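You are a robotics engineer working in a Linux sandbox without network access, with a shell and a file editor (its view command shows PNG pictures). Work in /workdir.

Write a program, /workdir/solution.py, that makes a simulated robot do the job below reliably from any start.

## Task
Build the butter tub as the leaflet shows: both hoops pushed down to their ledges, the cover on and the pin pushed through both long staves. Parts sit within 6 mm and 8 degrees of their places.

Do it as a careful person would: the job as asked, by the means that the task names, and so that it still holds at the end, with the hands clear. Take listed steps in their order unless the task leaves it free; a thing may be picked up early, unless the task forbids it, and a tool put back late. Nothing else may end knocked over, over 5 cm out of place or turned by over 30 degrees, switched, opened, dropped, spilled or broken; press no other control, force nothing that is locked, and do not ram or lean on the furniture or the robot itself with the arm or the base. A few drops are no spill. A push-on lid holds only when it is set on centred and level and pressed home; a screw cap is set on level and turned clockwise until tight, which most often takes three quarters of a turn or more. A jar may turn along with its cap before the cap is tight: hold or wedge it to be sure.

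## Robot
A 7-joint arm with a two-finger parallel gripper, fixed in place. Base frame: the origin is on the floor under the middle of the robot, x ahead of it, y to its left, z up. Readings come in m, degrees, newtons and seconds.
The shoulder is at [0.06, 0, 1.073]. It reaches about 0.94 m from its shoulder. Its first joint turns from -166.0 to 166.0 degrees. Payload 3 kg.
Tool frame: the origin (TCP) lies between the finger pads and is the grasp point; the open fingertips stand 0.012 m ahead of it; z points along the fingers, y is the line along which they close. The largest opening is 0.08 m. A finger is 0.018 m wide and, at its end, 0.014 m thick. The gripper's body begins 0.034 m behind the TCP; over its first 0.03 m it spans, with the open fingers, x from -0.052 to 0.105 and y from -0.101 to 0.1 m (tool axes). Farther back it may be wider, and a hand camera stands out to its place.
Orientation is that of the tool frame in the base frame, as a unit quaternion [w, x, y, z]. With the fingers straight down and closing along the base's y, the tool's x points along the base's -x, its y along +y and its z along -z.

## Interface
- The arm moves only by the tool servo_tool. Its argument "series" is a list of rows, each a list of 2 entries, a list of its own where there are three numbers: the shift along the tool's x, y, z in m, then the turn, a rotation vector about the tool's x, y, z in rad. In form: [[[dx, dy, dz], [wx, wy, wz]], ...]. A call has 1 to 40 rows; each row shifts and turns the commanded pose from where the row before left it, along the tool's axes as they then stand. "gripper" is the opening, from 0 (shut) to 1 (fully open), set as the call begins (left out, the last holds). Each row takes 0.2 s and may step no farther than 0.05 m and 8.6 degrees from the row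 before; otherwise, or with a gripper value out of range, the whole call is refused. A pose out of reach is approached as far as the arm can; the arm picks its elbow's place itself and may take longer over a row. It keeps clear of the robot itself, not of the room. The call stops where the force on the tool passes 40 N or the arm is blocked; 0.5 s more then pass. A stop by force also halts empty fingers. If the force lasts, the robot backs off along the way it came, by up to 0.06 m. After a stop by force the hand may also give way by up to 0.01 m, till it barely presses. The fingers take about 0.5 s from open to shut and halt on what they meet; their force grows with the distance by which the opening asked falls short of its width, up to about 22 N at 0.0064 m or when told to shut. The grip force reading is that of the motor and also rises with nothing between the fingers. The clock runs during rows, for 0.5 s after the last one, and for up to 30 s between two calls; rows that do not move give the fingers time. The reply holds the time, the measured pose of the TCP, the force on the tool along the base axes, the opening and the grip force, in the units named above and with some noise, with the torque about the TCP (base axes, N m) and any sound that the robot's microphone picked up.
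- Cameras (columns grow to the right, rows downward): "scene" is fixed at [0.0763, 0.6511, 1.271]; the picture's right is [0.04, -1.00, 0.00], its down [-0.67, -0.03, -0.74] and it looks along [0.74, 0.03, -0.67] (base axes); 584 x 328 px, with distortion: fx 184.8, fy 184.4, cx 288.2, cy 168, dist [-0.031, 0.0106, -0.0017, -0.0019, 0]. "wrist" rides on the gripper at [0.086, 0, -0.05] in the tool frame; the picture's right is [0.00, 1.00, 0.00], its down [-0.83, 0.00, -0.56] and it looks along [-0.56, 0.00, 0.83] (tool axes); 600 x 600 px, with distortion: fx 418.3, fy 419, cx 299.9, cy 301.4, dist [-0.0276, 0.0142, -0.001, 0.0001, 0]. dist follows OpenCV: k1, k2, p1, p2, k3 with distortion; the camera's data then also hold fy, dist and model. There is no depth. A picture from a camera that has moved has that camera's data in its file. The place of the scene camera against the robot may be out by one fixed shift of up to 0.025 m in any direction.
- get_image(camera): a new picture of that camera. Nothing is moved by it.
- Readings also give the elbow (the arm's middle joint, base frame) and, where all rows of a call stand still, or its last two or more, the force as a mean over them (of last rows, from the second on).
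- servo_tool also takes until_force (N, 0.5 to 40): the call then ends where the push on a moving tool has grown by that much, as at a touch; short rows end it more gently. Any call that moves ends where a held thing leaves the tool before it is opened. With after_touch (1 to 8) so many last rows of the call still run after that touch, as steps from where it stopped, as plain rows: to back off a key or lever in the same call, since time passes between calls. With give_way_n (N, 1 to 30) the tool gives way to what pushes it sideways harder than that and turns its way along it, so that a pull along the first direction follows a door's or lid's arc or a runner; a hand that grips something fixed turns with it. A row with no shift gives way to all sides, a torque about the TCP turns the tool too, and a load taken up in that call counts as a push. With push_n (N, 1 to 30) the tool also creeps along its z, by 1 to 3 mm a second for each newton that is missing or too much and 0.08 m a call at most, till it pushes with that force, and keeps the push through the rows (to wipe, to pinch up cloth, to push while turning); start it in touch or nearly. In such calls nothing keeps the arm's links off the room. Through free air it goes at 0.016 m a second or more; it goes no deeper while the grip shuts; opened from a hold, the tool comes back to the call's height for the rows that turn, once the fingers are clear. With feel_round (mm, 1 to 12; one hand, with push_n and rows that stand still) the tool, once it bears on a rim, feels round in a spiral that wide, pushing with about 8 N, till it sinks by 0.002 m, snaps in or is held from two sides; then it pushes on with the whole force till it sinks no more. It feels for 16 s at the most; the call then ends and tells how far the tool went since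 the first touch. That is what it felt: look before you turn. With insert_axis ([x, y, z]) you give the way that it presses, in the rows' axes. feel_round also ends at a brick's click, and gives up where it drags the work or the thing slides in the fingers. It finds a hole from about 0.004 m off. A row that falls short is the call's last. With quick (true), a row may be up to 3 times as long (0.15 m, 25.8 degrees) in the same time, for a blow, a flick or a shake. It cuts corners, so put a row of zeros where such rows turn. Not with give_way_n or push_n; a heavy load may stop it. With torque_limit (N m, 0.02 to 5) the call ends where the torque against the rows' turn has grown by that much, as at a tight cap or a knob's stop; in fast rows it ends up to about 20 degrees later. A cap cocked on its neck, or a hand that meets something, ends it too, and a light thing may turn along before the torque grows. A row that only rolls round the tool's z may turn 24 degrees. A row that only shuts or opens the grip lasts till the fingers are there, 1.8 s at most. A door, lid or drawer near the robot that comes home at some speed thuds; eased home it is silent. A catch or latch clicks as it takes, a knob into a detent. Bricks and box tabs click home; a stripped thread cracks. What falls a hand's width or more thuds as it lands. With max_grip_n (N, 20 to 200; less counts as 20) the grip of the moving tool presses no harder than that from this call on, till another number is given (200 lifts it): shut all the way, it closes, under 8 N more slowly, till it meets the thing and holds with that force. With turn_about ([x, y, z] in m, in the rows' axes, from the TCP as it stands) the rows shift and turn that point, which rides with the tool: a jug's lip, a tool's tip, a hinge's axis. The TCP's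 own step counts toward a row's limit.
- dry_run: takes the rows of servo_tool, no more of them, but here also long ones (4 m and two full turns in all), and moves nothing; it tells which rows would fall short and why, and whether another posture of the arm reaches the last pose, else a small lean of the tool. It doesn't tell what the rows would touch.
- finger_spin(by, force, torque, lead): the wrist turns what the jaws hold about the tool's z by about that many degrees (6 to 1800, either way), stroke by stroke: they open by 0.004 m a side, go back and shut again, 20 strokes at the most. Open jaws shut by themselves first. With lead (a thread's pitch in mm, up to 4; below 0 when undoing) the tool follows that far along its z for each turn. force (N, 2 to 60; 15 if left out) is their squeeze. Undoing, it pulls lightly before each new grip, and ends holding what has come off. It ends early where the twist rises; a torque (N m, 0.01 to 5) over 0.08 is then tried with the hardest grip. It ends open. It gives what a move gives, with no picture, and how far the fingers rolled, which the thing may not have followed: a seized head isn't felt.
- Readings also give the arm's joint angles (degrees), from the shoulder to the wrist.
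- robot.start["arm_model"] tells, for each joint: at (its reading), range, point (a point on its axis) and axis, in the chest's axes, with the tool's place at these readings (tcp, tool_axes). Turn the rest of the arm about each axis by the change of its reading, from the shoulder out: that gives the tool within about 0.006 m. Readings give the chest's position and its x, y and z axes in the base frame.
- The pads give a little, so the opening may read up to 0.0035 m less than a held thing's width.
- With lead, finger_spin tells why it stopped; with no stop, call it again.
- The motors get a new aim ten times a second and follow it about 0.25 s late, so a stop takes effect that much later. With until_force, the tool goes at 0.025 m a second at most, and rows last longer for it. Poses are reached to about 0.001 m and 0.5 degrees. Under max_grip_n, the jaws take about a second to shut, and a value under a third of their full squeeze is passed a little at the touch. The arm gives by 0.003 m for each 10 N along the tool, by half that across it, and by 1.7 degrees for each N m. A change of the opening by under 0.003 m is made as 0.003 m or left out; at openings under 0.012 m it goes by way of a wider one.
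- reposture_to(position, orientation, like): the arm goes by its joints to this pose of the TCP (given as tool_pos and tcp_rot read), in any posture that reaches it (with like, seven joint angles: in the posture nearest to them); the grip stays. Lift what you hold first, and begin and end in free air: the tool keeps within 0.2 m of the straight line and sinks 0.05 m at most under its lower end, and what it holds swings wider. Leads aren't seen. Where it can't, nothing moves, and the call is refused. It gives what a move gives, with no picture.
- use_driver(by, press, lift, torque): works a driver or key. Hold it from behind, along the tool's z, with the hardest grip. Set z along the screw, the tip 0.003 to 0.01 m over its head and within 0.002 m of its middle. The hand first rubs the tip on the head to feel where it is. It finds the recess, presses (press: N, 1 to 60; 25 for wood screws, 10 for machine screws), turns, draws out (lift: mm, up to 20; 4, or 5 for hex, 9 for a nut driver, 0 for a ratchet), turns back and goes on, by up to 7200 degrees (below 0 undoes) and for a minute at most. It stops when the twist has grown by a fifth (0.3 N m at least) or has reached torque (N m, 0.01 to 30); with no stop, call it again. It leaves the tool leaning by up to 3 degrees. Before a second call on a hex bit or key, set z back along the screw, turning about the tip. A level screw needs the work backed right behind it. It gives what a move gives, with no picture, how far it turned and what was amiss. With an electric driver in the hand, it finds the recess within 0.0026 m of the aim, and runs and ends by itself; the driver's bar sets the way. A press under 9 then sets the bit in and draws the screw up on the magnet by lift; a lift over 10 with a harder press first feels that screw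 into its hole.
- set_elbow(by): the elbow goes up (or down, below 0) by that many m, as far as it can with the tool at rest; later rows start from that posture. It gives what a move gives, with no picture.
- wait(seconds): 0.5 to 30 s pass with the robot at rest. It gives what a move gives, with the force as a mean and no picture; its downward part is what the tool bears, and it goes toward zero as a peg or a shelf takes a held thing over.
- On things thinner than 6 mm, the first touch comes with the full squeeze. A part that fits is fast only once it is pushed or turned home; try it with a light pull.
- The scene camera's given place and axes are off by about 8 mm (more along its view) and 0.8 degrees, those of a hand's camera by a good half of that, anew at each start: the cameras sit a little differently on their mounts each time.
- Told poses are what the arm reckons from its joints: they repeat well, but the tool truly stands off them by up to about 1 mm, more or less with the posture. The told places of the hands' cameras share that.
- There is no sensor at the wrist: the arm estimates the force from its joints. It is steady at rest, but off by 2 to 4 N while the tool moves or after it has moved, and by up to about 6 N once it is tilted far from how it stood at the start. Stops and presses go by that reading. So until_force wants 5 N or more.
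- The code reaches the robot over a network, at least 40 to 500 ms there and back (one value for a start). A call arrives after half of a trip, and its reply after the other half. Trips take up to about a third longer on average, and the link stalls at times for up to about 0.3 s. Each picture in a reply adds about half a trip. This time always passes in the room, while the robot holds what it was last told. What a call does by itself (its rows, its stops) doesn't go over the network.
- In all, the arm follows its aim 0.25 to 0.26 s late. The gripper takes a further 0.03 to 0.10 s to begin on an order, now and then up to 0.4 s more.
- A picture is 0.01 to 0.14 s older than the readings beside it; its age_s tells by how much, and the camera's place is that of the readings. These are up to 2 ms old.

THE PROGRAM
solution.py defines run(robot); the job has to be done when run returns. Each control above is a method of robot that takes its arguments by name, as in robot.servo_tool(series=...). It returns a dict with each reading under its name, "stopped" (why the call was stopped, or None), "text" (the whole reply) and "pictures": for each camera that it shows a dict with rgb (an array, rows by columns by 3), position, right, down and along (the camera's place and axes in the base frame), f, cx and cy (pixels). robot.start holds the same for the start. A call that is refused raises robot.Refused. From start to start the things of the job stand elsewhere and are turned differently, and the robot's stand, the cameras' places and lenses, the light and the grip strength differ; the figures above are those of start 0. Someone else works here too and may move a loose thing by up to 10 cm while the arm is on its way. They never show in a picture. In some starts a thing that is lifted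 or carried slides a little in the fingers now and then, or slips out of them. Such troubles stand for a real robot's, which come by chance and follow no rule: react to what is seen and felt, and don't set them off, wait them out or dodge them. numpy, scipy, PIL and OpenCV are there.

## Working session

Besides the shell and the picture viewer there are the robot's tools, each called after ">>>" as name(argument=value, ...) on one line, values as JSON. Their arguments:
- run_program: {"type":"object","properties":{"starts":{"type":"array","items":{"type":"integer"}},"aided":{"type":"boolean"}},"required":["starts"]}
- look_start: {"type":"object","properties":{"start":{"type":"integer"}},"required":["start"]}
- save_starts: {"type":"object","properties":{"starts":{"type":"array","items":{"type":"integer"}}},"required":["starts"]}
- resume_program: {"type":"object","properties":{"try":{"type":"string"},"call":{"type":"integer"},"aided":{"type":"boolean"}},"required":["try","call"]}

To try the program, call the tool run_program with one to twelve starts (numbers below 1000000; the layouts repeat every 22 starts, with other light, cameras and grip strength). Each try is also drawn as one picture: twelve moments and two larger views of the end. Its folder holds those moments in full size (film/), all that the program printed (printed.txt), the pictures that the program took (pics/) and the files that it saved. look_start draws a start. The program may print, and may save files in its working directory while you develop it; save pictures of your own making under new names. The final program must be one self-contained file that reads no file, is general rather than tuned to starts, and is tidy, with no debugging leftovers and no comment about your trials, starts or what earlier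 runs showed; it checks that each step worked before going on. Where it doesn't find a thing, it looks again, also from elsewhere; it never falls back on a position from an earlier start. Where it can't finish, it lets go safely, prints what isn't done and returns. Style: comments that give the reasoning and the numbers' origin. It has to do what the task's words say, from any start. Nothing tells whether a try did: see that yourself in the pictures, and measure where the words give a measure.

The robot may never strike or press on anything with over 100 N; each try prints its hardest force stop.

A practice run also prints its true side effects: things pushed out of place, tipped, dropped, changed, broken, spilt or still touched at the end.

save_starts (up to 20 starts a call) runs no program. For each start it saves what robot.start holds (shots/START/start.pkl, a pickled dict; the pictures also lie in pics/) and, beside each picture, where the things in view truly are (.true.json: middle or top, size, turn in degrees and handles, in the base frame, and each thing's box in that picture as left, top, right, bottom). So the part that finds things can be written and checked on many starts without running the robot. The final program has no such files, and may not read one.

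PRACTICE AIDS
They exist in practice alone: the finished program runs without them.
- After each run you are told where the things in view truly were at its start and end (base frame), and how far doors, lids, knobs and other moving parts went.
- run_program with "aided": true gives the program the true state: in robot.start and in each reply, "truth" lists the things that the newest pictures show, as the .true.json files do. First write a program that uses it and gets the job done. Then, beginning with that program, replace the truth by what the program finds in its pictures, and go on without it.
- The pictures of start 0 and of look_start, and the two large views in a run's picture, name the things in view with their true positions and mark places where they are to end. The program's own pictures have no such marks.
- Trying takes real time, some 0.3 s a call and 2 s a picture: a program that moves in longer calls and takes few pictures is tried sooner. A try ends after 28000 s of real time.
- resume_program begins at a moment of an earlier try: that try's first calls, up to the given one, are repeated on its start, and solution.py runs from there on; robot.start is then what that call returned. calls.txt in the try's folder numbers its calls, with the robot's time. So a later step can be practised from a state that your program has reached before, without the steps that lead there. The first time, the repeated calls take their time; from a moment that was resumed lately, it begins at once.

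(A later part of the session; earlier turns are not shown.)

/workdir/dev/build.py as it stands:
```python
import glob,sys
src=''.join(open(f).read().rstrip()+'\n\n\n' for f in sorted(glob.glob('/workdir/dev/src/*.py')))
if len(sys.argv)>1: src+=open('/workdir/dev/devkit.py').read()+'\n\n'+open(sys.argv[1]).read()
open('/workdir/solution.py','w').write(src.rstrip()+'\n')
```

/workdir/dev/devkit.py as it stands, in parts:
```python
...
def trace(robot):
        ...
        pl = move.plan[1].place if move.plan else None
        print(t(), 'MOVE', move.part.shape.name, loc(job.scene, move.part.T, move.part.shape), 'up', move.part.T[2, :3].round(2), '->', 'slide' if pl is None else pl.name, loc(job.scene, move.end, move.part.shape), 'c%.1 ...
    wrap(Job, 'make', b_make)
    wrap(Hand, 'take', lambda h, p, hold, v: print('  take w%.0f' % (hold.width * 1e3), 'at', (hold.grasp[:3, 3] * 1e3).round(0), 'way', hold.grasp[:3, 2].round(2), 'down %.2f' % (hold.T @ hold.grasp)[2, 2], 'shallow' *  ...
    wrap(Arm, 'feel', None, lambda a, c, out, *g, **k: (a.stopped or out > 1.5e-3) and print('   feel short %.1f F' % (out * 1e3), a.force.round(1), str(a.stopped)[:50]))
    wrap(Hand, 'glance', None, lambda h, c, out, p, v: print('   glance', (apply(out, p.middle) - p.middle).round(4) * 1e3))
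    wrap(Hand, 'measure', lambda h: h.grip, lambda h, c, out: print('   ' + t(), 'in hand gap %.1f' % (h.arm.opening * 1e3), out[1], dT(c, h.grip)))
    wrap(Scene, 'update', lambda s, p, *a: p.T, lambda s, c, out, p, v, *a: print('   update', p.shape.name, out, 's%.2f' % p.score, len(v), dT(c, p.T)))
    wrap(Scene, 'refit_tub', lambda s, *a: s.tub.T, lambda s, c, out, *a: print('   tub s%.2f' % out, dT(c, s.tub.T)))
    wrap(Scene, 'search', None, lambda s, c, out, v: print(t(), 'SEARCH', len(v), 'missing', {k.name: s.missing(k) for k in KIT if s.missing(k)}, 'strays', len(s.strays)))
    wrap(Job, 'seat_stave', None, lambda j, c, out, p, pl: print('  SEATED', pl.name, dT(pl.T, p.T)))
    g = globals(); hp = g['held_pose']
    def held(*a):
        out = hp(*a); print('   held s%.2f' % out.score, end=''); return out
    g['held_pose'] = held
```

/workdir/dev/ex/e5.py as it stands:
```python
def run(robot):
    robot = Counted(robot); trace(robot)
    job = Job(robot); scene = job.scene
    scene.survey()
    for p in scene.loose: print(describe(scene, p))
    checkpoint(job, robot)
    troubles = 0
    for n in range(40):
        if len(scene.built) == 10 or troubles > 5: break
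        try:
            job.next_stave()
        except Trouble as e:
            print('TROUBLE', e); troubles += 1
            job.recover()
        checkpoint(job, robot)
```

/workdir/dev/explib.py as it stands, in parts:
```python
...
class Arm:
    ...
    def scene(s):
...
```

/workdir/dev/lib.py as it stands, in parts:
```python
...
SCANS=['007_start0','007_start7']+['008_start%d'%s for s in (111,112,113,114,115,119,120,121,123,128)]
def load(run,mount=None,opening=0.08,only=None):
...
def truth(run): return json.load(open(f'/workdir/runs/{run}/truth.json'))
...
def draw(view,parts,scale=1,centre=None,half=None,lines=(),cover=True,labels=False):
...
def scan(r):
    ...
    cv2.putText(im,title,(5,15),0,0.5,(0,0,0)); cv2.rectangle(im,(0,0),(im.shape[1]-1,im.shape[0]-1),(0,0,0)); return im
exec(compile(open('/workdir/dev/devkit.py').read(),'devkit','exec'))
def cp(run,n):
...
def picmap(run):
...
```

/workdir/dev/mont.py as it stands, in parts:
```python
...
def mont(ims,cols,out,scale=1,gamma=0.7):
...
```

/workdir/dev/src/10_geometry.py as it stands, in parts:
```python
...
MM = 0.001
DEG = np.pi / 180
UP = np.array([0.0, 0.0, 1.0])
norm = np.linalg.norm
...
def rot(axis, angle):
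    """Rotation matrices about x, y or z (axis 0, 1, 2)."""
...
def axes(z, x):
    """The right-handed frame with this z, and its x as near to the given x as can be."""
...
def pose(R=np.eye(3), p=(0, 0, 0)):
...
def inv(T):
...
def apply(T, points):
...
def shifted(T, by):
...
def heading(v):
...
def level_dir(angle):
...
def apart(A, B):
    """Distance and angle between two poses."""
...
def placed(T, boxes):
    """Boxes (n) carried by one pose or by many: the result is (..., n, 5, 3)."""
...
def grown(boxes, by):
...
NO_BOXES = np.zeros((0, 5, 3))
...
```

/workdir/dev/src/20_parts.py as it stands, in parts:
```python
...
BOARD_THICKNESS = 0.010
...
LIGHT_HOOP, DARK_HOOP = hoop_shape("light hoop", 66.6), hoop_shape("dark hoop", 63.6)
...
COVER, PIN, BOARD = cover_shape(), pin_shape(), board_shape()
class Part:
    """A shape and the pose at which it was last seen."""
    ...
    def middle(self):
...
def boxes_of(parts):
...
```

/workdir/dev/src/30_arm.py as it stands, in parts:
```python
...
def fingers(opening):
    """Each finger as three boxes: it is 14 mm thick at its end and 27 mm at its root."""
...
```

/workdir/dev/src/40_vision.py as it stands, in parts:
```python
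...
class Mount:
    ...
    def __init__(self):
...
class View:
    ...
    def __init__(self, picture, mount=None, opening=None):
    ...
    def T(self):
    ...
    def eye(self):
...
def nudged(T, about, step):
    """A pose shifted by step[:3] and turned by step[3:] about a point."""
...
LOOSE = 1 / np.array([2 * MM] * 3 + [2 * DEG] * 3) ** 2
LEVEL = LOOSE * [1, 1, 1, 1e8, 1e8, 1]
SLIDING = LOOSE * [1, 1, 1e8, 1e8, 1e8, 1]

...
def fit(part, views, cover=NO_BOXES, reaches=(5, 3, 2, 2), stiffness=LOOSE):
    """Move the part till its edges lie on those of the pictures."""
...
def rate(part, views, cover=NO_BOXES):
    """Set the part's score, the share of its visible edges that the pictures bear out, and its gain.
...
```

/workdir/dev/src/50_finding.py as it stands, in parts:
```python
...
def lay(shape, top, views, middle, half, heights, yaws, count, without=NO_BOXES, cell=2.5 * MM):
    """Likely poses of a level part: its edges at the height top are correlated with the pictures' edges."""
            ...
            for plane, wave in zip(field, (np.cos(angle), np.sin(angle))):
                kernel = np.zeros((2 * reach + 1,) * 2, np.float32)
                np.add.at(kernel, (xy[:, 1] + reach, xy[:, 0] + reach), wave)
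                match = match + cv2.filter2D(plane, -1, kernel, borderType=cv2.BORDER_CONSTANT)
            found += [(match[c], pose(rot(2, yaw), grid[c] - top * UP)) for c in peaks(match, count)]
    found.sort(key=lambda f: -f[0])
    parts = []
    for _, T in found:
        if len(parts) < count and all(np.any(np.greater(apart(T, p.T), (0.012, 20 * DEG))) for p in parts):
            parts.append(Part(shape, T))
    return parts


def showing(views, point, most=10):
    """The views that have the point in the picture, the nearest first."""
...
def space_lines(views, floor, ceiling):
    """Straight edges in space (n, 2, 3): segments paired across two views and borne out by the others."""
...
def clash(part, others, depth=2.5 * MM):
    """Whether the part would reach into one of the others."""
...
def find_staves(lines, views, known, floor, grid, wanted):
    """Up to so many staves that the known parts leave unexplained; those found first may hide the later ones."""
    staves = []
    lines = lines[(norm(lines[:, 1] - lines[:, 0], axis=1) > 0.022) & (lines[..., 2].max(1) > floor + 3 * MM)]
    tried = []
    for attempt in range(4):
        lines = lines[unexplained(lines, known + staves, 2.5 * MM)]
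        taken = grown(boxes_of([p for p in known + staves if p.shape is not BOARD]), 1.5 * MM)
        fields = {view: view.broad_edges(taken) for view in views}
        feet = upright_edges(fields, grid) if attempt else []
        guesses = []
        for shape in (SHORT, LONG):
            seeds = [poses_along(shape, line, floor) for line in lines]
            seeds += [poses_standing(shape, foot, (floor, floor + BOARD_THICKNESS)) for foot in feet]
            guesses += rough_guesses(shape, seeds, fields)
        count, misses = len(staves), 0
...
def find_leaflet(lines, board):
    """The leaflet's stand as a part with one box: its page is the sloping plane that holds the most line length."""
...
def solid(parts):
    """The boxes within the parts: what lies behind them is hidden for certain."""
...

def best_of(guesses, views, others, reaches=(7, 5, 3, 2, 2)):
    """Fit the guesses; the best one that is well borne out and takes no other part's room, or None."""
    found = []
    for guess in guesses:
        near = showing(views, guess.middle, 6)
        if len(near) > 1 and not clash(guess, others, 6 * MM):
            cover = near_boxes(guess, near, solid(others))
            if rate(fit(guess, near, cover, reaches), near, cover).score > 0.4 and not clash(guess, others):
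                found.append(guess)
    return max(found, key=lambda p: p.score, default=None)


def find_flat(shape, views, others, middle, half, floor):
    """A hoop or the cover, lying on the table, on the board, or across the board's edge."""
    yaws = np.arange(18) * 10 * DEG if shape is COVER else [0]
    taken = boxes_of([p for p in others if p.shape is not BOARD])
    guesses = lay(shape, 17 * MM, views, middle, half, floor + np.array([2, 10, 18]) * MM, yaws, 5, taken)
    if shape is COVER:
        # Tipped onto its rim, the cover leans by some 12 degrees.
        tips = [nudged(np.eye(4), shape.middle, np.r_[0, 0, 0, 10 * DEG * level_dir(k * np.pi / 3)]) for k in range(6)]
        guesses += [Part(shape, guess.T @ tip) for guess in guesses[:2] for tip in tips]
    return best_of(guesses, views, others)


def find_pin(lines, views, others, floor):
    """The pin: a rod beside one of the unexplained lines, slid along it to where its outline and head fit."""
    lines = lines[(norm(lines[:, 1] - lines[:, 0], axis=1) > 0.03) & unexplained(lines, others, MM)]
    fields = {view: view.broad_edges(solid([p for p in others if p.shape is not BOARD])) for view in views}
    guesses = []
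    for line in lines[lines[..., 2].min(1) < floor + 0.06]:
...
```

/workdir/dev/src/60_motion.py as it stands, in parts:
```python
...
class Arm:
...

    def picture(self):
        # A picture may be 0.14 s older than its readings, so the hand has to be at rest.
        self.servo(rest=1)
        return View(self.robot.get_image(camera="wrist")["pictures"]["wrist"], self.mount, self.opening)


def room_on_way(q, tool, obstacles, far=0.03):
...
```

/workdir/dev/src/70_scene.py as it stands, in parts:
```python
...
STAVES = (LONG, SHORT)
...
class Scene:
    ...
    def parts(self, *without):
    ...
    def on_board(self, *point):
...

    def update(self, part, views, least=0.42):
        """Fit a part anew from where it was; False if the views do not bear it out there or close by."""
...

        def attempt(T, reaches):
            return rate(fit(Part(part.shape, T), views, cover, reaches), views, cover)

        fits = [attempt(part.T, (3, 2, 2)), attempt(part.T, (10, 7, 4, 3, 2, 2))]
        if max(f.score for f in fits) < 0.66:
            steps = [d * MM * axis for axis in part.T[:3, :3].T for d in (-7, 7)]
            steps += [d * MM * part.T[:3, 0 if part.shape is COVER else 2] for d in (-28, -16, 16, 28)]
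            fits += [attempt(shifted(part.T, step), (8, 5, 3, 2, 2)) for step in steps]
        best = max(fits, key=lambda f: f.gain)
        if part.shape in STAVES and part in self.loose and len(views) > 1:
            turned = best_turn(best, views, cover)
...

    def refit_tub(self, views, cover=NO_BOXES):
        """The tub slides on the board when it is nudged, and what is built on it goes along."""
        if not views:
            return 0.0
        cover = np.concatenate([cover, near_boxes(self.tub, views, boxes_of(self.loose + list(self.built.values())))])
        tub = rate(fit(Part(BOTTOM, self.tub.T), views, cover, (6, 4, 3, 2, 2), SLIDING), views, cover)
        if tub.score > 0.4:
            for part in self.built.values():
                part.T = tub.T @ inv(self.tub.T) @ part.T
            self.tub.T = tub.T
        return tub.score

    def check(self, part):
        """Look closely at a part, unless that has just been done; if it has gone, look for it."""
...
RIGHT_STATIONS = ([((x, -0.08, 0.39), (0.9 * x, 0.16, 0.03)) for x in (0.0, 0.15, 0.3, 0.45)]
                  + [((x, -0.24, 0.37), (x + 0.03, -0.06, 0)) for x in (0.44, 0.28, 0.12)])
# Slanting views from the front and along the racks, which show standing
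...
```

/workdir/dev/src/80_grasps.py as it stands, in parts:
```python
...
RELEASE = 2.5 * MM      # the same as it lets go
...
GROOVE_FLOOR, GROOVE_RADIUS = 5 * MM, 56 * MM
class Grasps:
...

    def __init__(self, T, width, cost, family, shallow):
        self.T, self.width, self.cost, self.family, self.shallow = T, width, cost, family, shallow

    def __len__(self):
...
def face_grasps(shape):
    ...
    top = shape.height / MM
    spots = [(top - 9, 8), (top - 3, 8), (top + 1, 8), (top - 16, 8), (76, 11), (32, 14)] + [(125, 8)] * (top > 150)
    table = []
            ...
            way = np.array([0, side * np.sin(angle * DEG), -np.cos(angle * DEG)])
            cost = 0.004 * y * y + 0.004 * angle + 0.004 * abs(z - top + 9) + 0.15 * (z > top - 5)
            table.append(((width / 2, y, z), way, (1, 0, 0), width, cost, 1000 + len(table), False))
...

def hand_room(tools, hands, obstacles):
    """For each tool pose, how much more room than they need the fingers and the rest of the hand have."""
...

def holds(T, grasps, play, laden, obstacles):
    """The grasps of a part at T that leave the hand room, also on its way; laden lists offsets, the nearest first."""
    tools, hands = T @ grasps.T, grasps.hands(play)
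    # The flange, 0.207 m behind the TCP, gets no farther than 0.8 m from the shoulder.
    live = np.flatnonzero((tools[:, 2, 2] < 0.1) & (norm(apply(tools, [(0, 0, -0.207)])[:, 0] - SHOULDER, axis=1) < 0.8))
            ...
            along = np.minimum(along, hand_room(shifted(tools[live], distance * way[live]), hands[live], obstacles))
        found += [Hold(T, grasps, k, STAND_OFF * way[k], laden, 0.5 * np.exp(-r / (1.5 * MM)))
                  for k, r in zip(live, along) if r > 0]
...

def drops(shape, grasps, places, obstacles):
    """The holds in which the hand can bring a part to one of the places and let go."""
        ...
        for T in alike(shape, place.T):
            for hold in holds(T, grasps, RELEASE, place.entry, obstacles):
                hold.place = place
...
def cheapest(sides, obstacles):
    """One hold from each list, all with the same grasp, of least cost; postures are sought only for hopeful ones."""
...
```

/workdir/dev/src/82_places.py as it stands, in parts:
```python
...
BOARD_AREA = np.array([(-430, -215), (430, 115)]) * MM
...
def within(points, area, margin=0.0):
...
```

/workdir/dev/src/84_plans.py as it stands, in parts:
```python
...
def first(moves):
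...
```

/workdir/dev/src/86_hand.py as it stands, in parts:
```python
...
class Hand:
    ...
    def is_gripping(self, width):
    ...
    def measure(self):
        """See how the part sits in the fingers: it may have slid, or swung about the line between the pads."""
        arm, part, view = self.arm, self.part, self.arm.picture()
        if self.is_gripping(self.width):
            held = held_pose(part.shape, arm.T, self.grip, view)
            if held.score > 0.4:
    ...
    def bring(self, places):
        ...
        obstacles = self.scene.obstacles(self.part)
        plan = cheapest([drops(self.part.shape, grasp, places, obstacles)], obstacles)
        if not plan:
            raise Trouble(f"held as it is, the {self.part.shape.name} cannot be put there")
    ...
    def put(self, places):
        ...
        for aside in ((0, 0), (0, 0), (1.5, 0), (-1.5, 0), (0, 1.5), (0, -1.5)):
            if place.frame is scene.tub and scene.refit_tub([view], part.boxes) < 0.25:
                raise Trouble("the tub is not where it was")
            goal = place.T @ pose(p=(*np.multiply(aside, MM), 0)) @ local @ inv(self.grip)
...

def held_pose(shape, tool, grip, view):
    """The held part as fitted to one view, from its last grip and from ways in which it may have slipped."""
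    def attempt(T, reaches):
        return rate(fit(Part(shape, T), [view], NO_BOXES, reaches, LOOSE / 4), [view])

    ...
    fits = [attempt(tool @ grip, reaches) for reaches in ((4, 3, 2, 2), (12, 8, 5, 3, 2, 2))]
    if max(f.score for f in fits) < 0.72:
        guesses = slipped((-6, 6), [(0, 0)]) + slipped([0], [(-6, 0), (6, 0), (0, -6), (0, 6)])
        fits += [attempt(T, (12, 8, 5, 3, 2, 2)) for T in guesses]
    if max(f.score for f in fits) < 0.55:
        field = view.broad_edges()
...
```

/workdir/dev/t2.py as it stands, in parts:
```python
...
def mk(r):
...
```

View /workdir/pics/a.png

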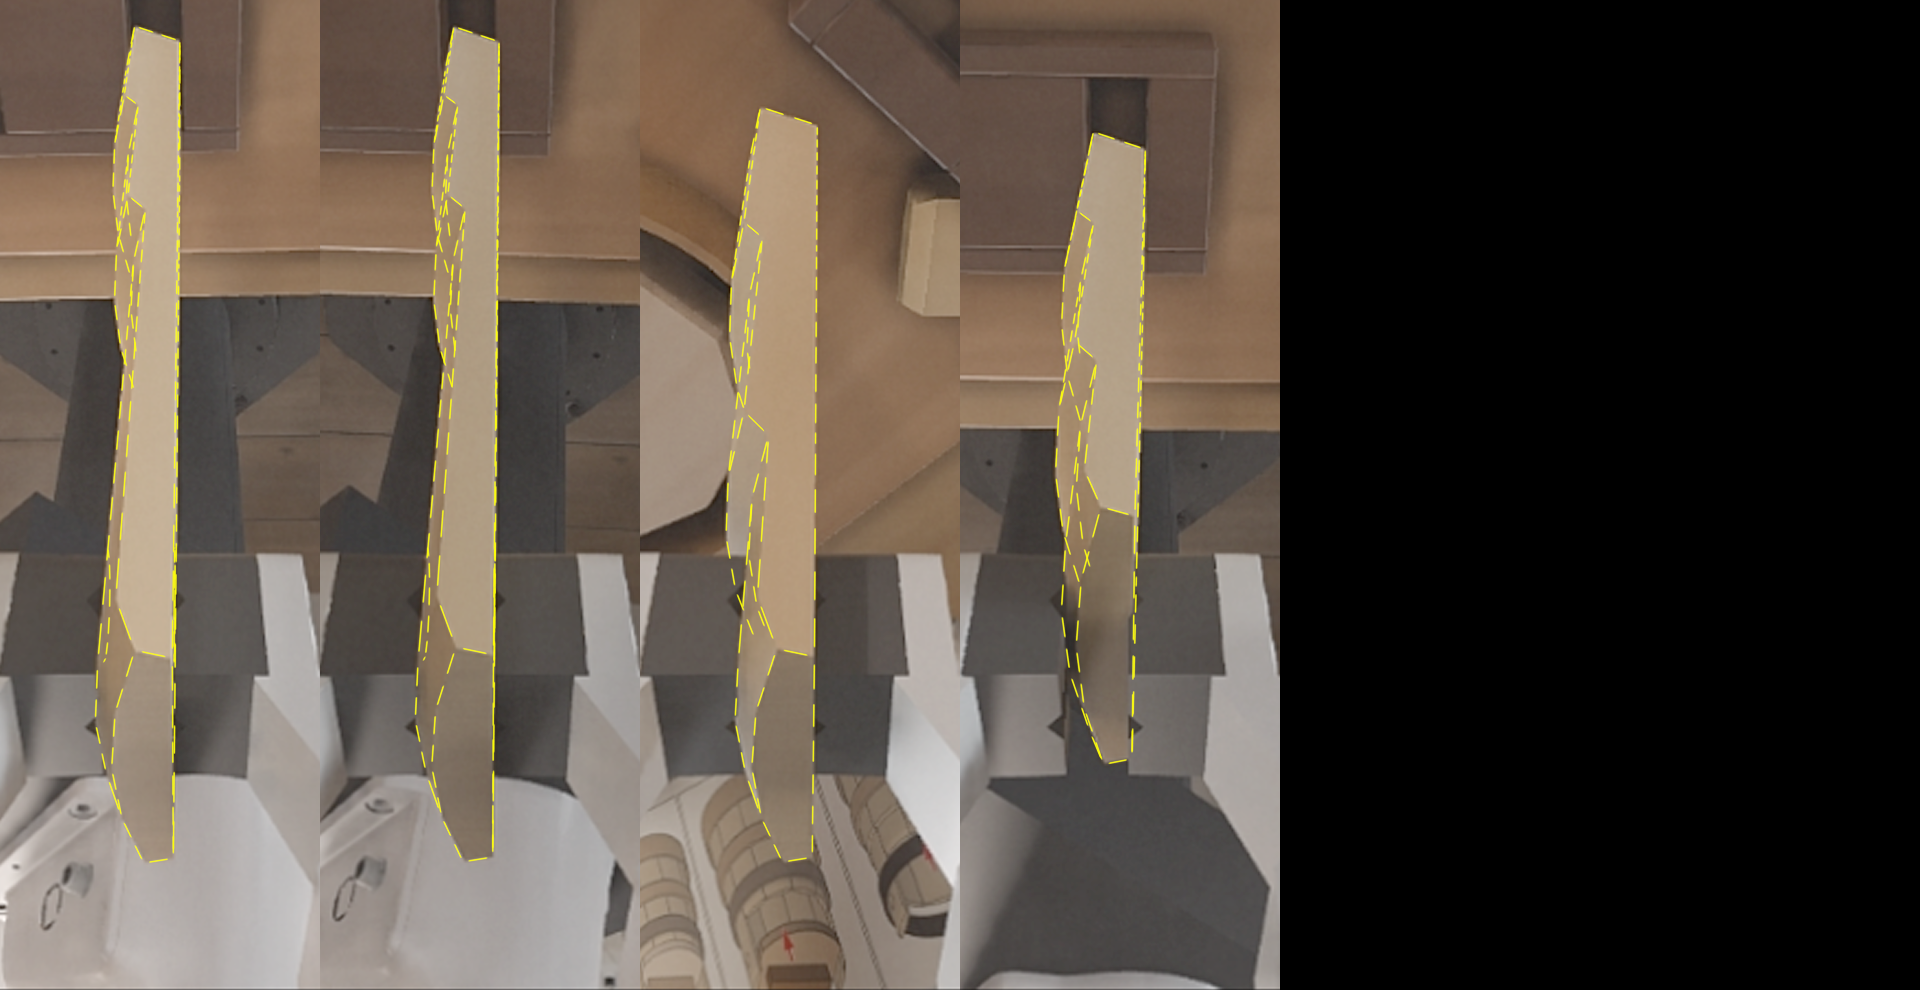

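```bash
cd /workdir/dev; python3 - <<'EOF'
p='src/60_motion.py'; s=open(p).read()
s=s.replace("""    def picture(self):
""","""    def picture(self, with_fingers=False):
""")
s=s.replace("""self.mount, self.opening)
""","""self.mount,
                    None if with_fingers else self.opening)
""")
open(p,'w').write(s)

p='src/80_grasps.py'; s=open(p).read()
s=s.replace("""(top - 3, 8), (top + 1, 8), (top - 16, 8)""","""(top - 4, 8), (top - 16, 8)""")
s=s.replace("""0.15 * (z > top - 5)""","""0.25 * (z > top - 5)""")
s=s.replace("""def hand_room(tools, hands, obstacles):""","""def hand_room(tools, hands, obstacles):""")
s=s.replace("""    def __init__(self, T, width, cost, family, shallow):
        self.T, self.width, self.cost, self.family, self.shallow = T, width, cost, family, shallow
""","""    def __init__(self, T, width, cost, family, shallow):
        self.T, self.width, self.cost, self.family, self.shallow = T, width, cost, family, shallow
""")
s=s.replace("""def holds(T, grasps, play, laden, obstacles):
    \"\"\"The grasps of a part at T that leave the hand room, also on its way; laden lists offsets, the nearest first.\"\"\"
    tools, hands = T @ grasps.T, grasps.hands(play)
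""","""def holds(T, grasps, play, laden, obstacles, squeeze=0.0):
    \"\"\"The grasps of a part at T that leave the hand room, also on its way; laden lists offsets, the nearest first.

    Once a part is in the hand there is no choice of grasp, and the hand may squeeze by more closely.
    \"\"\"
    tools, hands = T @ grasps.T, grown(grasps.hands(play), -squeeze)
""")
s=s.replace("""def drops(shape, grasps, places, obstacles):""","""def drops(shape, grasps, places, obstacles, squeeze=0.0):""")
s=s.replace("""holds(T, grasps, RELEASE, place.entry, obstacles):""","""holds(T, grasps, RELEASE, place.entry, obstacles, squeeze):""")
s=s.replace("0.5 * np.exp(-r / (1.5 * MM))","0.9 * np.exp(-r / (1.3 * MM))")
open(p,'w').write(s)

p='src/86_hand.py'; s=open(p).read()
s=s.replace("""self.arm, self.part, self.arm.picture()
        if self.is_gripping(self.width):
            held = held_pose(part.shape, arm.T, self.grip, view)""","""self.arm, self.part, self.arm.picture(with_fingers=True)
        if self.is_gripping(self.width):
            held = held_pose(part.shape, arm.T, self.grip, view, placed(arm.T, grown(fingers(self.width), -0.5 * MM)))""")
s=s.replace("def held_pose(shape, tool, grip, view):","def held_pose(shape, tool, grip, view, cover):")
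s=s.replace("[view], NO_BOXES, reaches, LOOSE / 4), [view])","[view], cover, reaches, LOOSE / 4), [view], cover)")
s=s.replace("""        plan = cheapest([drops(self.part.shape, grasp, places, obstacles)], obstacles)
""","""        plan = first(cheapest([drops(self.part.shape, grasp, places, obstacles, squeeze)], obstacles)
                     for squeeze in (0, 1.5 * MM, 3 * MM))
""")
s=s.replace("""            if place.frame is scene.tub and scene.refit_tub([view], part.boxes) < 0.25:
""","""            if place.frame is scene.tub and not scene.refit_tub([view], placed(arm.T, grown(self.boxes, MM))):
""")
s=s.replace("if max(f.score for f in fits) < 0.72:","if max(f.score for f in fits) < 0.64:").replace("if max(f.score for f in fits) < 0.55:","if max(f.score for f in fits) < 0.52:")
open(p,'w').write(s)

p='src/70_scene.py'; s=open(p).read()
s=s.replace("""        if not views:
            return 0.0
""","""        if not views:
            return True
""")
s=s.replace("""and what is built on it goes along.\"\"\"""","""and what is built on it goes along. False if it has gone.\"\"\"""")
s=s.replace("""        if tub.score > 0.4:
            for part""","""        if tub.score > 0.45 and tub.shown > 400:
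            for part""")
s=s.replace("""        return tub.score

""","""        self.tub.score = tub.score
        return tub.score > 0.25 or tub.shown < 400

""")
s=s.replace("""        def attempt(T, reaches):
            return rate(fit(Part(part.shape, T), views, cover, reaches), views, cover)
""","""        def attempt(T, reaches):
            stand = self.stand_under(part.shape, T)
            if stand is None:
                return rate(fit(Part(part.shape, T), views, cover, reaches), views, cover)
            return rate(fit(Part(part.shape, shifted(T, (stand - T[2, 3]) * UP)), views, cover, reaches, STANDING), views, cover)
""")
s=s.replace("""        best = max(fits, key=lambda f: f.gain)
        if part.shape in STAVES and part in self.loose and len(views) > 1:""","""        # Of two poses that fit about as well, the one nearer to the old pose is the likelier.
        best = max(fits, key=lambda f: f.gain - 0.02 * f.shown * min(norm(f.middle - part.middle) / (2 * MM), 2))
        if part.shape in STAVES and part in self.loose and len(views) > 1:""")
s=s.replace("""    def update(self, part""","""    def stand_under(self, shape, T):
        \"\"\"The height of what an upright stave stands on. Its steps look alike, so pictures alone may miss it by 3 mm.\"\"\"
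        foot = T[:3, 3]
        if shape not in STAVES or T[2, 2] < np.cos(8 * DEG):
            return None
        in_tub = norm((foot - self.tub.T[:3, 3])[:2]) < 0.07
        height = self.floor + BOARD_THICKNESS * within(apply(inv(self.board.T), foot), BOARD_AREA) + GROOVE_FLOOR * in_tub
        return height if abs(foot[2] - height) < 7 * MM else None

    def update(self, part""")
open(p,'w').write(s)
p='src/40_vision.py'; s=open(p).read()
s=s.replace("""SLIDING = LOOSE""","""STANDING = LOOSE * [1, 1, 1e8, 1, 1, 1]
SLIDING = LOOSE""")
open(p,'w').write(s)
p='devkit.py'; s=open(p).read()
s=s.replace("print('   tub s%.2f' % out,","print('   tub', out, 's%.2f' % s.tub.score,")
open(p,'w').write(s)
EOF
cat > t3.py <<'EOF'
from lib import *
r='015_start113'; job=cp(r,88); m=job.arm.mount; scene=job.scene
pm=picmap(r); views=load(r,m,0.08,only=[pm[n] for n in pm if 8<n<=88])
c=np.array([0.931,0.091,0.746]); near=showing(views,c,6)
taken=boxes_of([p for p in scene.parts() if p.shape is not BOARD])
g=lay(COVER,17*MM,views,scene.on_board(0.3,0,0),0.38,scene.floor+np.array([2,10,18])*MM,np.arange(18)*10*DEG,5,taken)
for p in g: print(p.T[:3,3],heading(p.T[:3,0])/DEG)
p=Part(COVER,pose(rot(2,139*DEG),(0.931,0.091,0.73))); rate(fit(p,near,reaches=(7,5,3,2,2)),near); print(p.score,p.T,[round(rate(Part(COVER,p.T),[v]).score,2) for v in near])
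mont([draw(v,[],2,centre=c,half=110) for v in near]+[draw(v,[p],2,centre=c,half=110) for v in near],len(near),'/workdir/pics/a.png',0.8,0.8)
EOF
python3 t3.py
```

```text
[0.7338 0.2171 0.7213] 119.99999999999999
[0.7313 0.2221 0.7213] 150.0
[0.7288 0.2196 0.7293] 90.0
[0.7313 0.2271 0.7293] 40.0
[0.7338 0.2146 0.7213] 59.99999999999999
0.7259586737205632 [[-0.7591 -0.6509 -0.0059  0.9318]
 [ 0.651  -0.7591 -0.0014  0.0914]
 [-0.0036 -0.0049  1.      0.729 ]
 [ 0.      0.      0.      1.    ]] [np.float64(0.68), np.float64(0.65), np.float64(0.75), np.float64(0.65), np.float64(0.74), np.float64(0.73)]
```

View /workdir/pics/a.png

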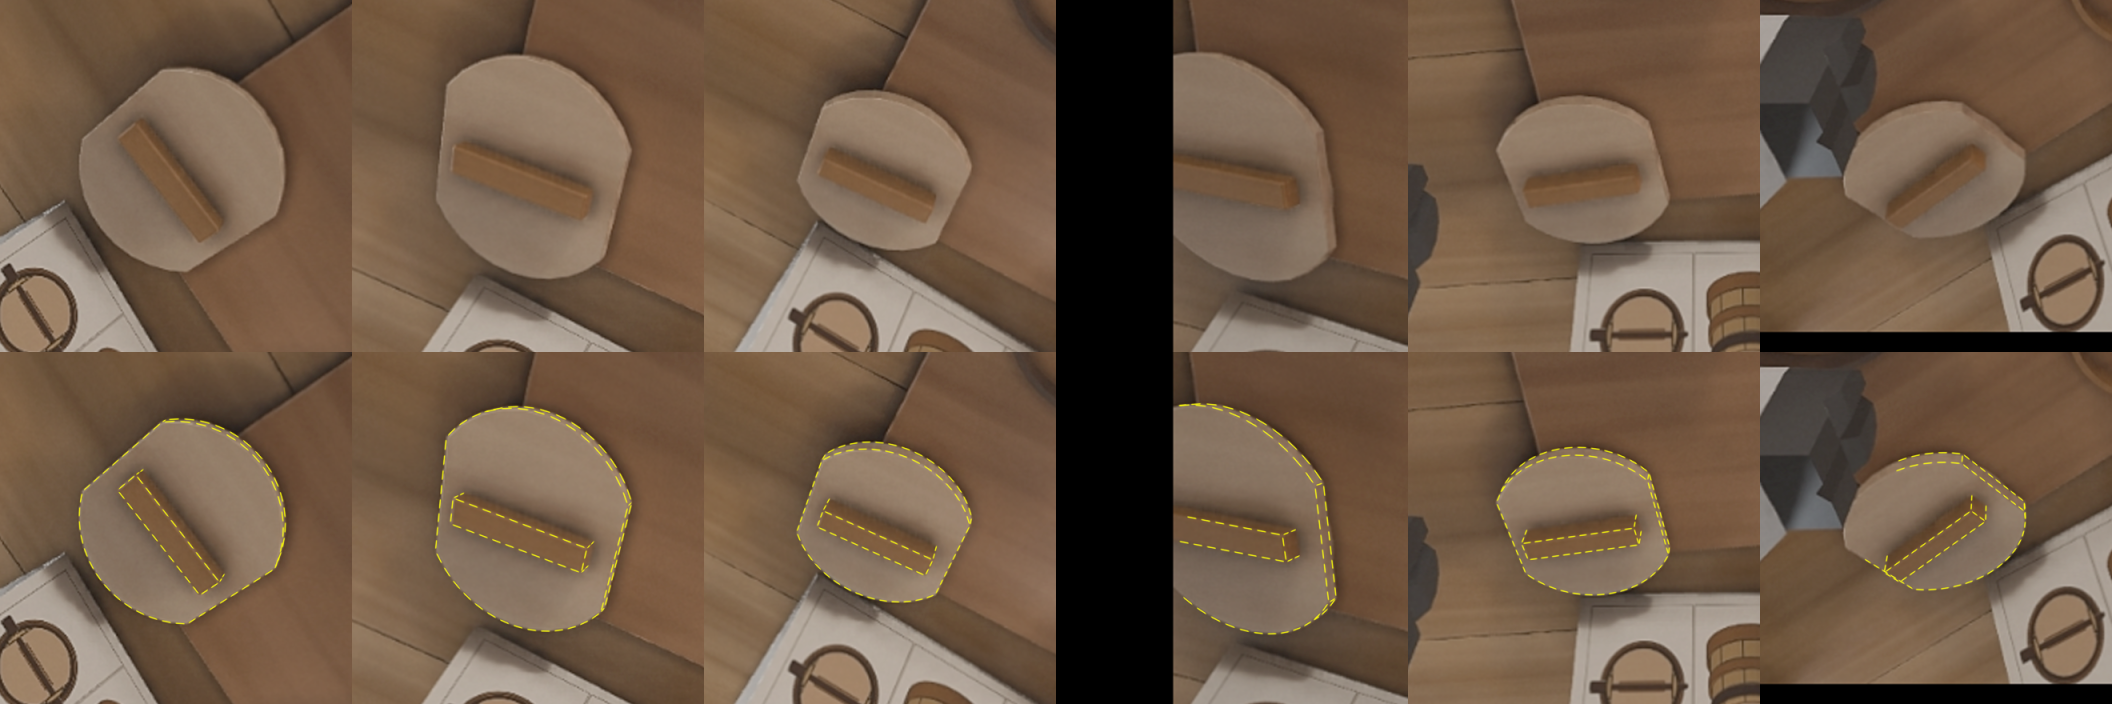

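```bash
cd /workdir/dev; python3 - <<'EOF'
p='src/50_finding.py'; s=open(p).read()
s=s.replace("""    taken = boxes_of([p for p in others if p.shape is not BOARD])
""","""    taken = grown(boxes_of(small(others)), 1.5 * MM)
""")
s=s.replace("grown(boxes_of([p for p in known + staves if p.shape is not BOARD]), 1.5 * MM)","grown(boxes_of(small(known + staves)), 1.5 * MM)")
s=s.replace("solid([p for p in others if p.shape is not BOARD])","solid(small(others))")
s=s.replace("""def best_of(""","""def small(parts):
    \"\"\"The parts whose images may be blanked out in a search: all but the board and the leaflet, which lie behind others.\"\"\"
    return [p for p in parts if p.shape.size < 0.15]


def best_of(""")
s=s.replace("""        if len(parts) < count and all(np.any(np.greater(apart(T, p.T), (0.012, 20 * DEG))) for p in parts):
""","""        near = [p for p in parts if apart(T, p.T)[0] < 0.04]
        if len(parts) < count and len(near) < 3 and all(np.any(np.greater(apart(T, p.T), (0.012, 20 * DEG))) for p in near):
""")
s=s.replace("yaws, 5, taken)","yaws, 9, taken)")
open(p,'w').write(s)
EOF
cat > t3.py <<'EOF'
from t2 import *
for r in SCANS:
    views,tub,board=scan(r); scene=mk(r); scene.loose=[]; t=time.time()
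    scene.leaflet=find_leaflet(space_lines(views,scene.floor,scene.floor+0.3)[0],scene.board)
    T={x['name']:x for x in truth(r)}; out=[]
    for shape,name in ((LIGHT_HOOP,'light hoop'),(DARK_HOOP,'dark hoop'),(COVER,'tub cover')):
        part=None
        for x in (0.3,-0.3):
            part=find_flat(shape,views,scene.parts(),scene.on_board(x,0,0),0.38,scene.floor)
            if part: scene.loose.append(part); break
        c=np.array(T[name]['centre']) if name in T else np.zeros(3); b=apply(inv(scene.board.T),c)*1e3
        out.append(f"{name} ({b[0]:.0f},{b[1]:.0f},{b[2]:.0f}) t{T.get(name,{}).get('tilt')} n{len(showing(views,c))} "+(f"s{part.score:.2f} d{norm(part.middle-c)*1e3:.0f}" if part else 'MISS'))
    print(r,'%.0fs'%(time.time()-t),' | '.join(out),flush=True)
EOF
python3 t3.py
```

```text
007_start0 6s light hoop (174,25,8) t0 n10 s0.58 d1 | dark hoop (392,-163,8) t0 n3 s0.74 d0 | tub cover (364,64,16) t0 n5 s0.67 d1
007_start7 6s light hoop (177,24,10) t0 n10 s0.57 d3 | dark hoop (420,-144,10) t0 n3 s0.60 d3 | tub cover (363,57,18) t0 n6 s0.60 d4
008_start111 6s light hoop (202,35,9) t0 n10 s0.64 d2 | dark hoop (329,-137,9) t0 n5 s0.67 d2 | tub cover (349,24,17) t0 n5 s0.78 d2
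008_start112 5s light hoop (187,-19,8) t0 n10 s0.69 d1 | dark hoop (391,-158,8) t0 n3 s0.70 d0 | tub cover (433,36,16) t12 n6 s0.77 d2
008_start113 6s light hoop (176,23,9) t0 n10 s0.74 d2 | dark hoop (339,-139,9) t0 n4 s0.69 d2 | tub cover (406,70,17) t0 n5 s0.75 d2
008_start114 6s light hoop (188,53,8) t0 n10 s0.71 d2 | dark hoop (372,-154,8) t0 n3 s0.64 d1 | tub cover (397,71,16) t0 n6 s0.70 d1
008_start115 6s light hoop (199,78,8) t0 n10 s0.67 d2 | dark hoop (255,-163,8) t0 n5 s0.68 d1 | tub cover (436,-59,15) t11 n3 s0.74 d2
008_start119 7s light hoop (194,54,8) t0 n10 s0.64 d2 | dark hoop (256,-160,8) t0 n5 MISS | tub cover (434,41,15) t11 n5 s0.73 d3
008_start120 6s light hoop (175,25,8) t0 n10 s0.61 d1 | dark hoop (422,-146,8) t0 n3 s0.75 d1 | tub cover (323,19,16) t0 n6 s0.73 d1
008_start121 7s light hoop (172,-91,7) t0 n9 s0.71 d2 | dark hoop (420,-162,6) t7 n3 MISS | tub cover (376,54,15) t0 n5 s0.72 d3
008_start123 6s light hoop (187,42,8) t0 n10 s0.62 d1 | dark hoop (261,-160,8) t0 n6 s0.67 d2 | tub cover (433,53,16) t12 n5 s0.72 d1
008_start128 6s light hoop (176,25,8) t0 n10 s0.72 d1 | dark hoop (392,-122,8) t0 n3 s0.57 d1 | tub cover (395,35,16) t0 n5 s0.76 d2
```

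```bash
cd /workdir/dev; cat > t3.py <<'EOF'
from t2 import *
ims=[]
for r in ('008_start119','008_start121'):
    views,tub,board=scan(r); scene=mk(r); scene.loose=[]
    scene.leaflet=find_leaflet(space_lines(views,scene.floor,scene.floor+0.3)[0],scene.board)
    T={x['name']:x for x in truth(r)}; c=np.array(T['dark hoop']['centre'])
    scene.loose.append(find_flat(LIGHT_HOOP,views,scene.parts(),scene.on_board(0.3,0,0),0.38,scene.floor))
    taken = grown(boxes_of(small(scene.parts())), 1.5 * MM)
    g=lay(DARK_HOOP,17*MM,views,scene.on_board(0.3,0,0),0.38,scene.floor+np.array([2,10,18])*MM,[0],9,taken)
    print([(p.middle-c).round(3) for p in g[:4]])
    near=showing(views,c,4)
    p=Part(DARK_HOOP,pose(p=c-0.0085*UP)); rate(fit(p,near,reaches=(7,5,3,2,2)),near); print(p.score,p.middle-c,p.T[2,2],clash(p,scene.parts()),[round(rate(Part(DARK_HOOP,p.T),[v]).score,2) for v in near])
    ims+=[draw(v,[p] if k%2 else [],2,centre=c,half=120) for k,v in enumerate(near)]
mont(ims,4,'/workdir/pics/a.png',0.8,0.8)
EOF
python3 t3.py
```

```text
[array([ 0.002,  0.007, -0.007]), array([-0.   ,  0.002,  0.009]), array([ 0.277,  0.012, -0.007]), array([0.272, 0.012, 0.009])]
0.5804528191787678 [-0.0001 -0.001   0.0004] 0.9999568250264737 False [np.float64(0.63), np.float64(0.71), np.float64(0.38), np.float64(0.49)]
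[array([ 0.12 ,  0.184, -0.005]), array([-0.   ,  0.002, -0.005]), array([-0.13 ,  0.227,  0.011]), array([-0.133,  0.217,  0.003])]
0.5435156258391296 [-0.002   0.0008  0.0007] 0.9918386339622892 False [np.float64(0.55), np.float64(0.5), np.float64(0.56)]
```

View /workdir/pics/a.png

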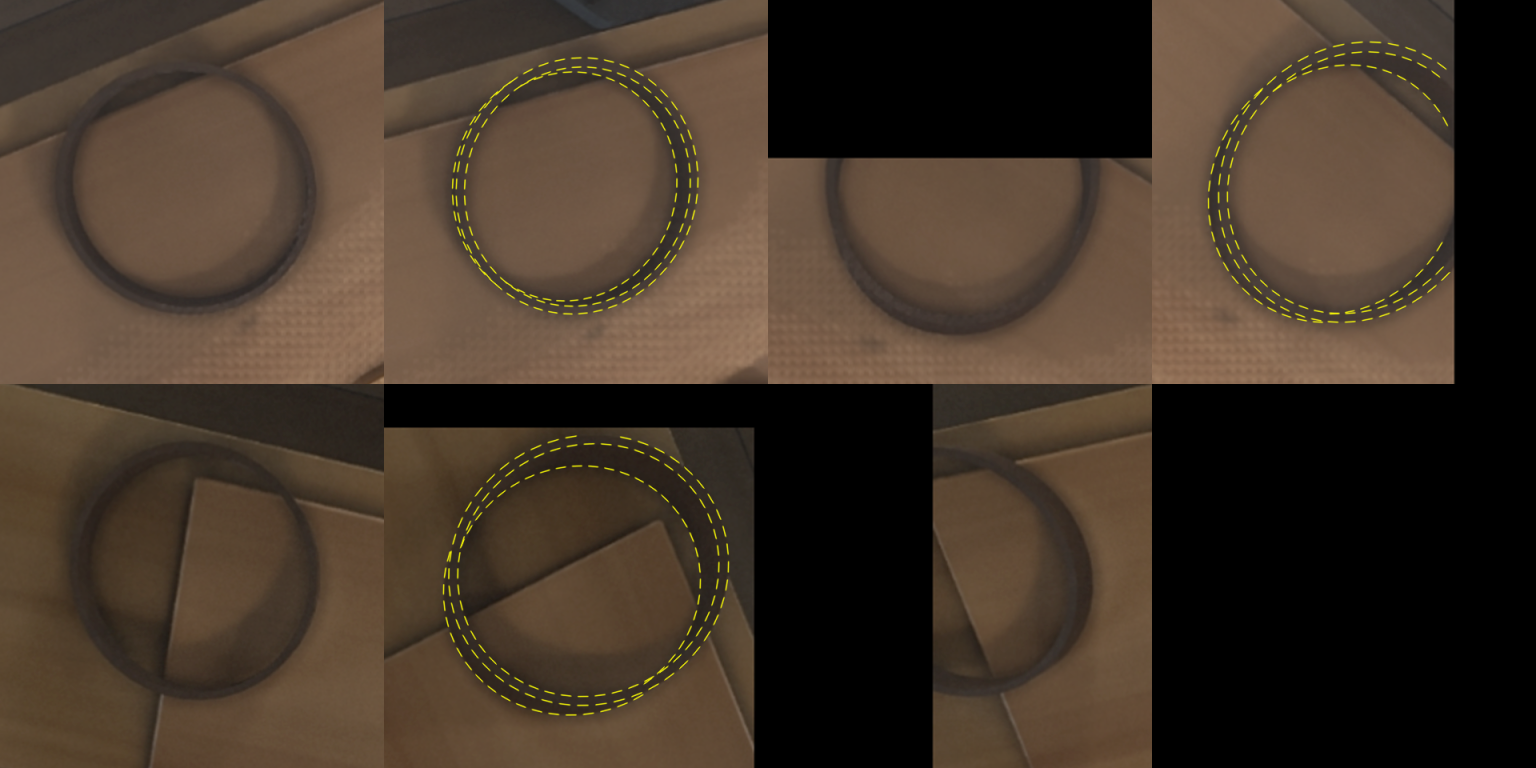

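```bash
cd /workdir/dev; python3 - <<'EOF'
p='src/50_finding.py'; s=open(p).read()
a=s.index("    if shape is COVER:\n        # Tipped"); b=s.index("def find_pin")
s=s[:a]+'''    found = best_of([Part(shape, guess.T) for guess in guesses], views, others)
    # Across the board's edge, or tipped onto its rim, the part leans by up to 12 degrees. One rim may
    # also be taken for the other, so the likeliest places are tried at more heights and leans.
    tips = [nudged(np.eye(4), shape.middle, np.r_[0, 0, 0, 9 * DEG * level_dir(k * np.pi / 3)]) for k in range(6)]
    for guess in ([found] if found else []) + guesses[:4]:
        if found and found.score > 0.6:
            break
        level = pose(axes(UP, guess.T[:3, 0]), np.r_[guess.middle[:2], floor + BOARD_THICKNESS])
        trials = [shifted(level, z * MM * UP) for z in (-10, -4, 0, 6)] + [shifted(level, -2 * MM * UP) @ tip for tip in tips]
        found = max(filter(None, [found, best_of([Part(shape, T) for T in trials], views, others)]),
                    key=lambda p: p.score, default=None)
    return found


'''+s[b:]
s=s.replace("floor + np.array([2, 10, 18]) * MM","floor + np.array([1, 10, 18]) * MM")
open(p,'w').write(s)
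p='src/70_scene.py'; s=open(p).read()
s=s.replace("""[((x, -0.24, 0.37), (x + 0.03, -0.06, 0)) for x in (0.44, 0.28, 0.12)])""","""[((x, -0.2, 0.36), (0.9 * x + 0.05, -0.1, 0)) for x in (0.55, 0.42)]
                  + [((x, -0.26, 0.37), (x + 0.03, -0.08, 0)) for x in (0.28, 0.12)])""")
open(p,'w').write(s)
EOF
cat > t4.py <<'EOF'
from t2 import *
for r in SCANS:
    views,tub,board=scan(r); scene=mk(r); scene.loose=[]; t=time.time()
    scene.leaflet=find_leaflet(space_lines(views,scene.floor,scene.floor+0.3)[0],scene.board)
    T={x['name']:x for x in truth(r)}; out=[]
    for shape,name in ((LIGHT_HOOP,'light hoop'),(DARK_HOOP,'dark hoop'),(COVER,'tub cover')):
        part=None
        for x in (0.3,-0.3):
            part=find_flat(shape,views,scene.parts(),scene.on_board(x,0,0),0.38,scene.floor)
            if part: scene.loose.append(part); break
        c=np.array(T[name]['centre']) if name in T else np.zeros(3)
        out.append(f"{name} "+(f"s{part.score:.2f} d{norm(part.middle-c)*1e3:.0f}" if part else 'MISS'))
    print(r,'%.0fs'%(time.time()-t),' | '.join(out),flush=True)
EOF
python3 t4.py; python3 build.py ex/e5.py
```

```text
007_start0 6s light hoop s0.59 d1 | dark hoop s0.74 d0 | tub cover s0.67 d1
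007_start7 6s light hoop s0.58 d3 | dark hoop s0.60 d3 | tub cover s0.60 d4
008_start111 5s light hoop s0.64 d2 | dark hoop s0.67 d2 | tub cover s0.78 d2
008_start112 5s light hoop s0.69 d1 | dark hoop s0.70 d0 | tub cover s0.77 d2
008_start113 6s light hoop s0.74 d2 | dark hoop s0.69 d2 | tub cover s0.75 d2
008_start114 6s light hoop s0.71 d2 | dark hoop s0.64 d1 | tub cover s0.69 d1
008_start115 5s light hoop s0.67 d2 | dark hoop s0.68 d1 | tub cover s0.74 d2
008_start119 6s light hoop s0.64 d2 | dark hoop s0.59 d1 | tub cover s0.73 d3
008_start120 5s light hoop s0.61 d1 | dark hoop s0.75 d1 | tub cover s0.72 d1
008_start121 6s light hoop s0.71 d2 | dark hoop s0.56 d2 | tub cover s0.71 d3
008_start123 6s light hoop s0.62 d1 | dark hoop s0.67 d2 | tub cover s0.72 d1
008_start128 6s light hoop s0.72 d1 | dark hoop s0.57 d1 | tub cover s0.76 d2
```

>>> run_program(starts=[113], aided=true)

```text
start 113: the program ran to its end; ended at 1625 s after 1170 calls; force stops 1, the hardest at 40 N; side effects: none; picture: runs/016_start113/film.png
truly, at the start (base frame, m): long stave middle [0.12, 0.554, 0.728], turned -74.0 degrees; short stave middle [0.595, 0.145, 0.736], turned 82.0 degrees; short stave middle [0.556, 0.49, 0.736], turned -47.0 degrees; short stave middle [0.513, 0.538, 0.792], turned -118.0 degrees; short stave middle [0.318, 0.474, 0.755], turned 45.0 degrees; long stave middle [0.235, 0.499, 0.756], turned 88.0 degrees; short stave middle [0.357, 0.427, 0.754], turned -139.0 degrees; short stave middle [0.508, 0.397, 0.792], turned -92.0 degrees; short stave middle [0.421, 0.641, 0.736], turned -131.0 degrees; short stave middle [0.28, 0.642, 0.73], turned -35.0 degrees; light hoop middle [0.735, 0.219, 0.738], turned -45.0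 degrees; dark hoop middle [0.736, -0.011, 0.738], turned 34.0 degrees; tub cover middle [0.931, 0.09, 0.746], turned 139.0 degrees; locking pin middle [0.471, 0.222, 0.747], turned -45.0 degrees; stave board middle [0.559, 0.29, 0.736], turned -45.0 degrees; tub bottom middle [0.594, 0.325, 0.744], turned -45.0 degrees
truly, at the end (base frame, m): long stave middle [0.639, 0.281, 0.825], turned -45.0 degrees; short stave middle [0.584, 0.149, 0.736], turned 86.0 degrees; short stave middle [0.611, 0.511, 0.728], turned -129.0 degrees; short stave middle [0.715, 0.239, 0.744], turned 113.0 degrees; short stave middle [0.552, 0.473, 0.737], turned 92.0 degrees; long stave middle [0.553, 0.366, 0.825], turned 135.0 degrees; short stave middle [0.8, 0.12, 0.736], turned 147.0 degrees; short stave middle [0.639, 0.068, 0.737], turned -136.0 degrees; short stave middle [0.422, 0.642, 0.736], turned -131.0 degrees; short stave middle [0.279, 0.643, 0.729], turned -33.0 degrees; light hoop middle [0.735, 0.218, 0.738], turned -45.0 degrees; dark hoop middle [0.736, -0.011, 0.738], turned 34.0 degrees; tub cover middle [0.931, 0.09, 0.746], turned 139.0 degrees; tub bottom middle [0.594, 0.326, 0.744], turned -45.0 degrees; stave board middle [0.559, 0.29, 0.736], turned -45.0 degrees; paddle middle [0.859, 0.785, 0.809], turned -90.0 degrees
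  [1067 t1485 c225] in hand gap 36.7 True [ 0.3  0.5 -0.6] [-0.5 -0.   0.3]
   held s0.85   [1070 t1487 c225] in hand gap 36.7 True [-0.1 -0.2  0.3] [-0.   0.   0.1]
   feel short 4.4 F [-0.2 -1.1  2.4] stopped in row 14: the force on the tool changed b
checkpoint 1074  t=1495 cpu=225
[1074 t1495 c230] MOVE short stave (-135,75,7) up [ 1. -0.  0.] -> None (-135,75,7) c4.5
   update short stave True s0.75 2 [0.1 0.1 0.3] [ 0.1 -0.1  0.1]
  take w38 at [ 17.   0. 115.] way [-0.87  0.   -0.5 ] down -0.87 shallow
   glance [ 0.2 -0.   0. ]
   held s0.86   [1091 t1518 c230] in hand gap 36.7 True [ 0.1  0.  -0.4] [-0.2  0.  -0.4]
   held s0.85   [1094 t1519 c230] in hand gap 36.7 True [-0.3  0.   0.1] [-0.1 -0.1  0.1]
   feel short 3.8 F [ 0.2 -0.7  1.8] stopped in row 14: the force on the tool changed b
checkpoint 1098  t=1527 cpu=230
[1098 t1527 c236] MOVE short stave (-135,75,7) up [ 1. -0. -0.] -> None (-135,75,7) c4.7
   update short stave True s0.79 2 [-0.1  0.1  0.4] [ 0.1  0.3 -0.1]
  take w38 at [ 17.   0. 115.] way [-0.87  0.   -0.5 ] down -0.87 shallow
   glance [ 0.1 -0.1  0.1]
   held s0.83   [1115 t1552 c236] in hand gap 36.7 True [ 0.2 -0.2 -0. ] [-0.3 -0.3 -0.2]
   held s0.82   [1118 t1553 c236] in hand gap 36.7 True [-0.1 -0.2 -0.1] [-0.   0.1  0.1]
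   feel short 4.3 F [-0.3 -0.2  1.3] stopped in row 14: the force on the tool changed b
checkpoint 1122  t=1562 cpu=236
[1122 t1562 c242] MOVE short stave (-135,74,7) up [1.   0.01 0.  ] -> None (-135,75,7) c4.4
   update short stave True s0.82 2 [-0.5 -0.2  0.2] [-0.   0.2  0.5]
  take w40 at [19.  0. 71.] way [-0.94  0.   -0.34] down -0.94 shallow
   glance [ 0.1  0.1 -0. ]
   held s0.82   [1139 t1583 c242] in hand gap 38.9 True [-0.1  0.3 -0. ] [-0.1 -0.1 -0. ]
   held s0.82   [1142 t1585 c242] in hand gap 38.9 True [ 0.2  0.1 -0.2] [ 0.  0. -0.]
   feel short 4.0 F [0.4 0.1 1.1] stopped in row 14: the force on the tool changed b
checkpoint 1146  t=1593 cpu=242
[1146 t1593 c247] MOVE short stave (-135,75,7) up [ 1. -0. -0.] -> None (-135,75,7) c4.6
   update short stave True s0.80 2 [ 0.3 -0.1  0.1] [ 0.1  0.2 -0.2]
  take w40 at [16.  0. 72.] way [-0.87  0.   -0.5 ] down -0.87 
   glance [ 0.  -0.1 -0.3]
   held s0.81   [1163 t1615 c248] in hand gap 38.9 True [-0.4  1.5 -0.2] [ 0.2  0.2 -0.2]
   held s0.80   [1166 t1616 c248] in hand gap 38.9 True [0.3 0.  0. ] [ 0.1 -0.1 -0.1]
   feel short 4.3 F [-1.   0.6  1.7] stopped in row 14: the force on the tool changed b
checkpoint 1170  t=1625 cpu=248
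```

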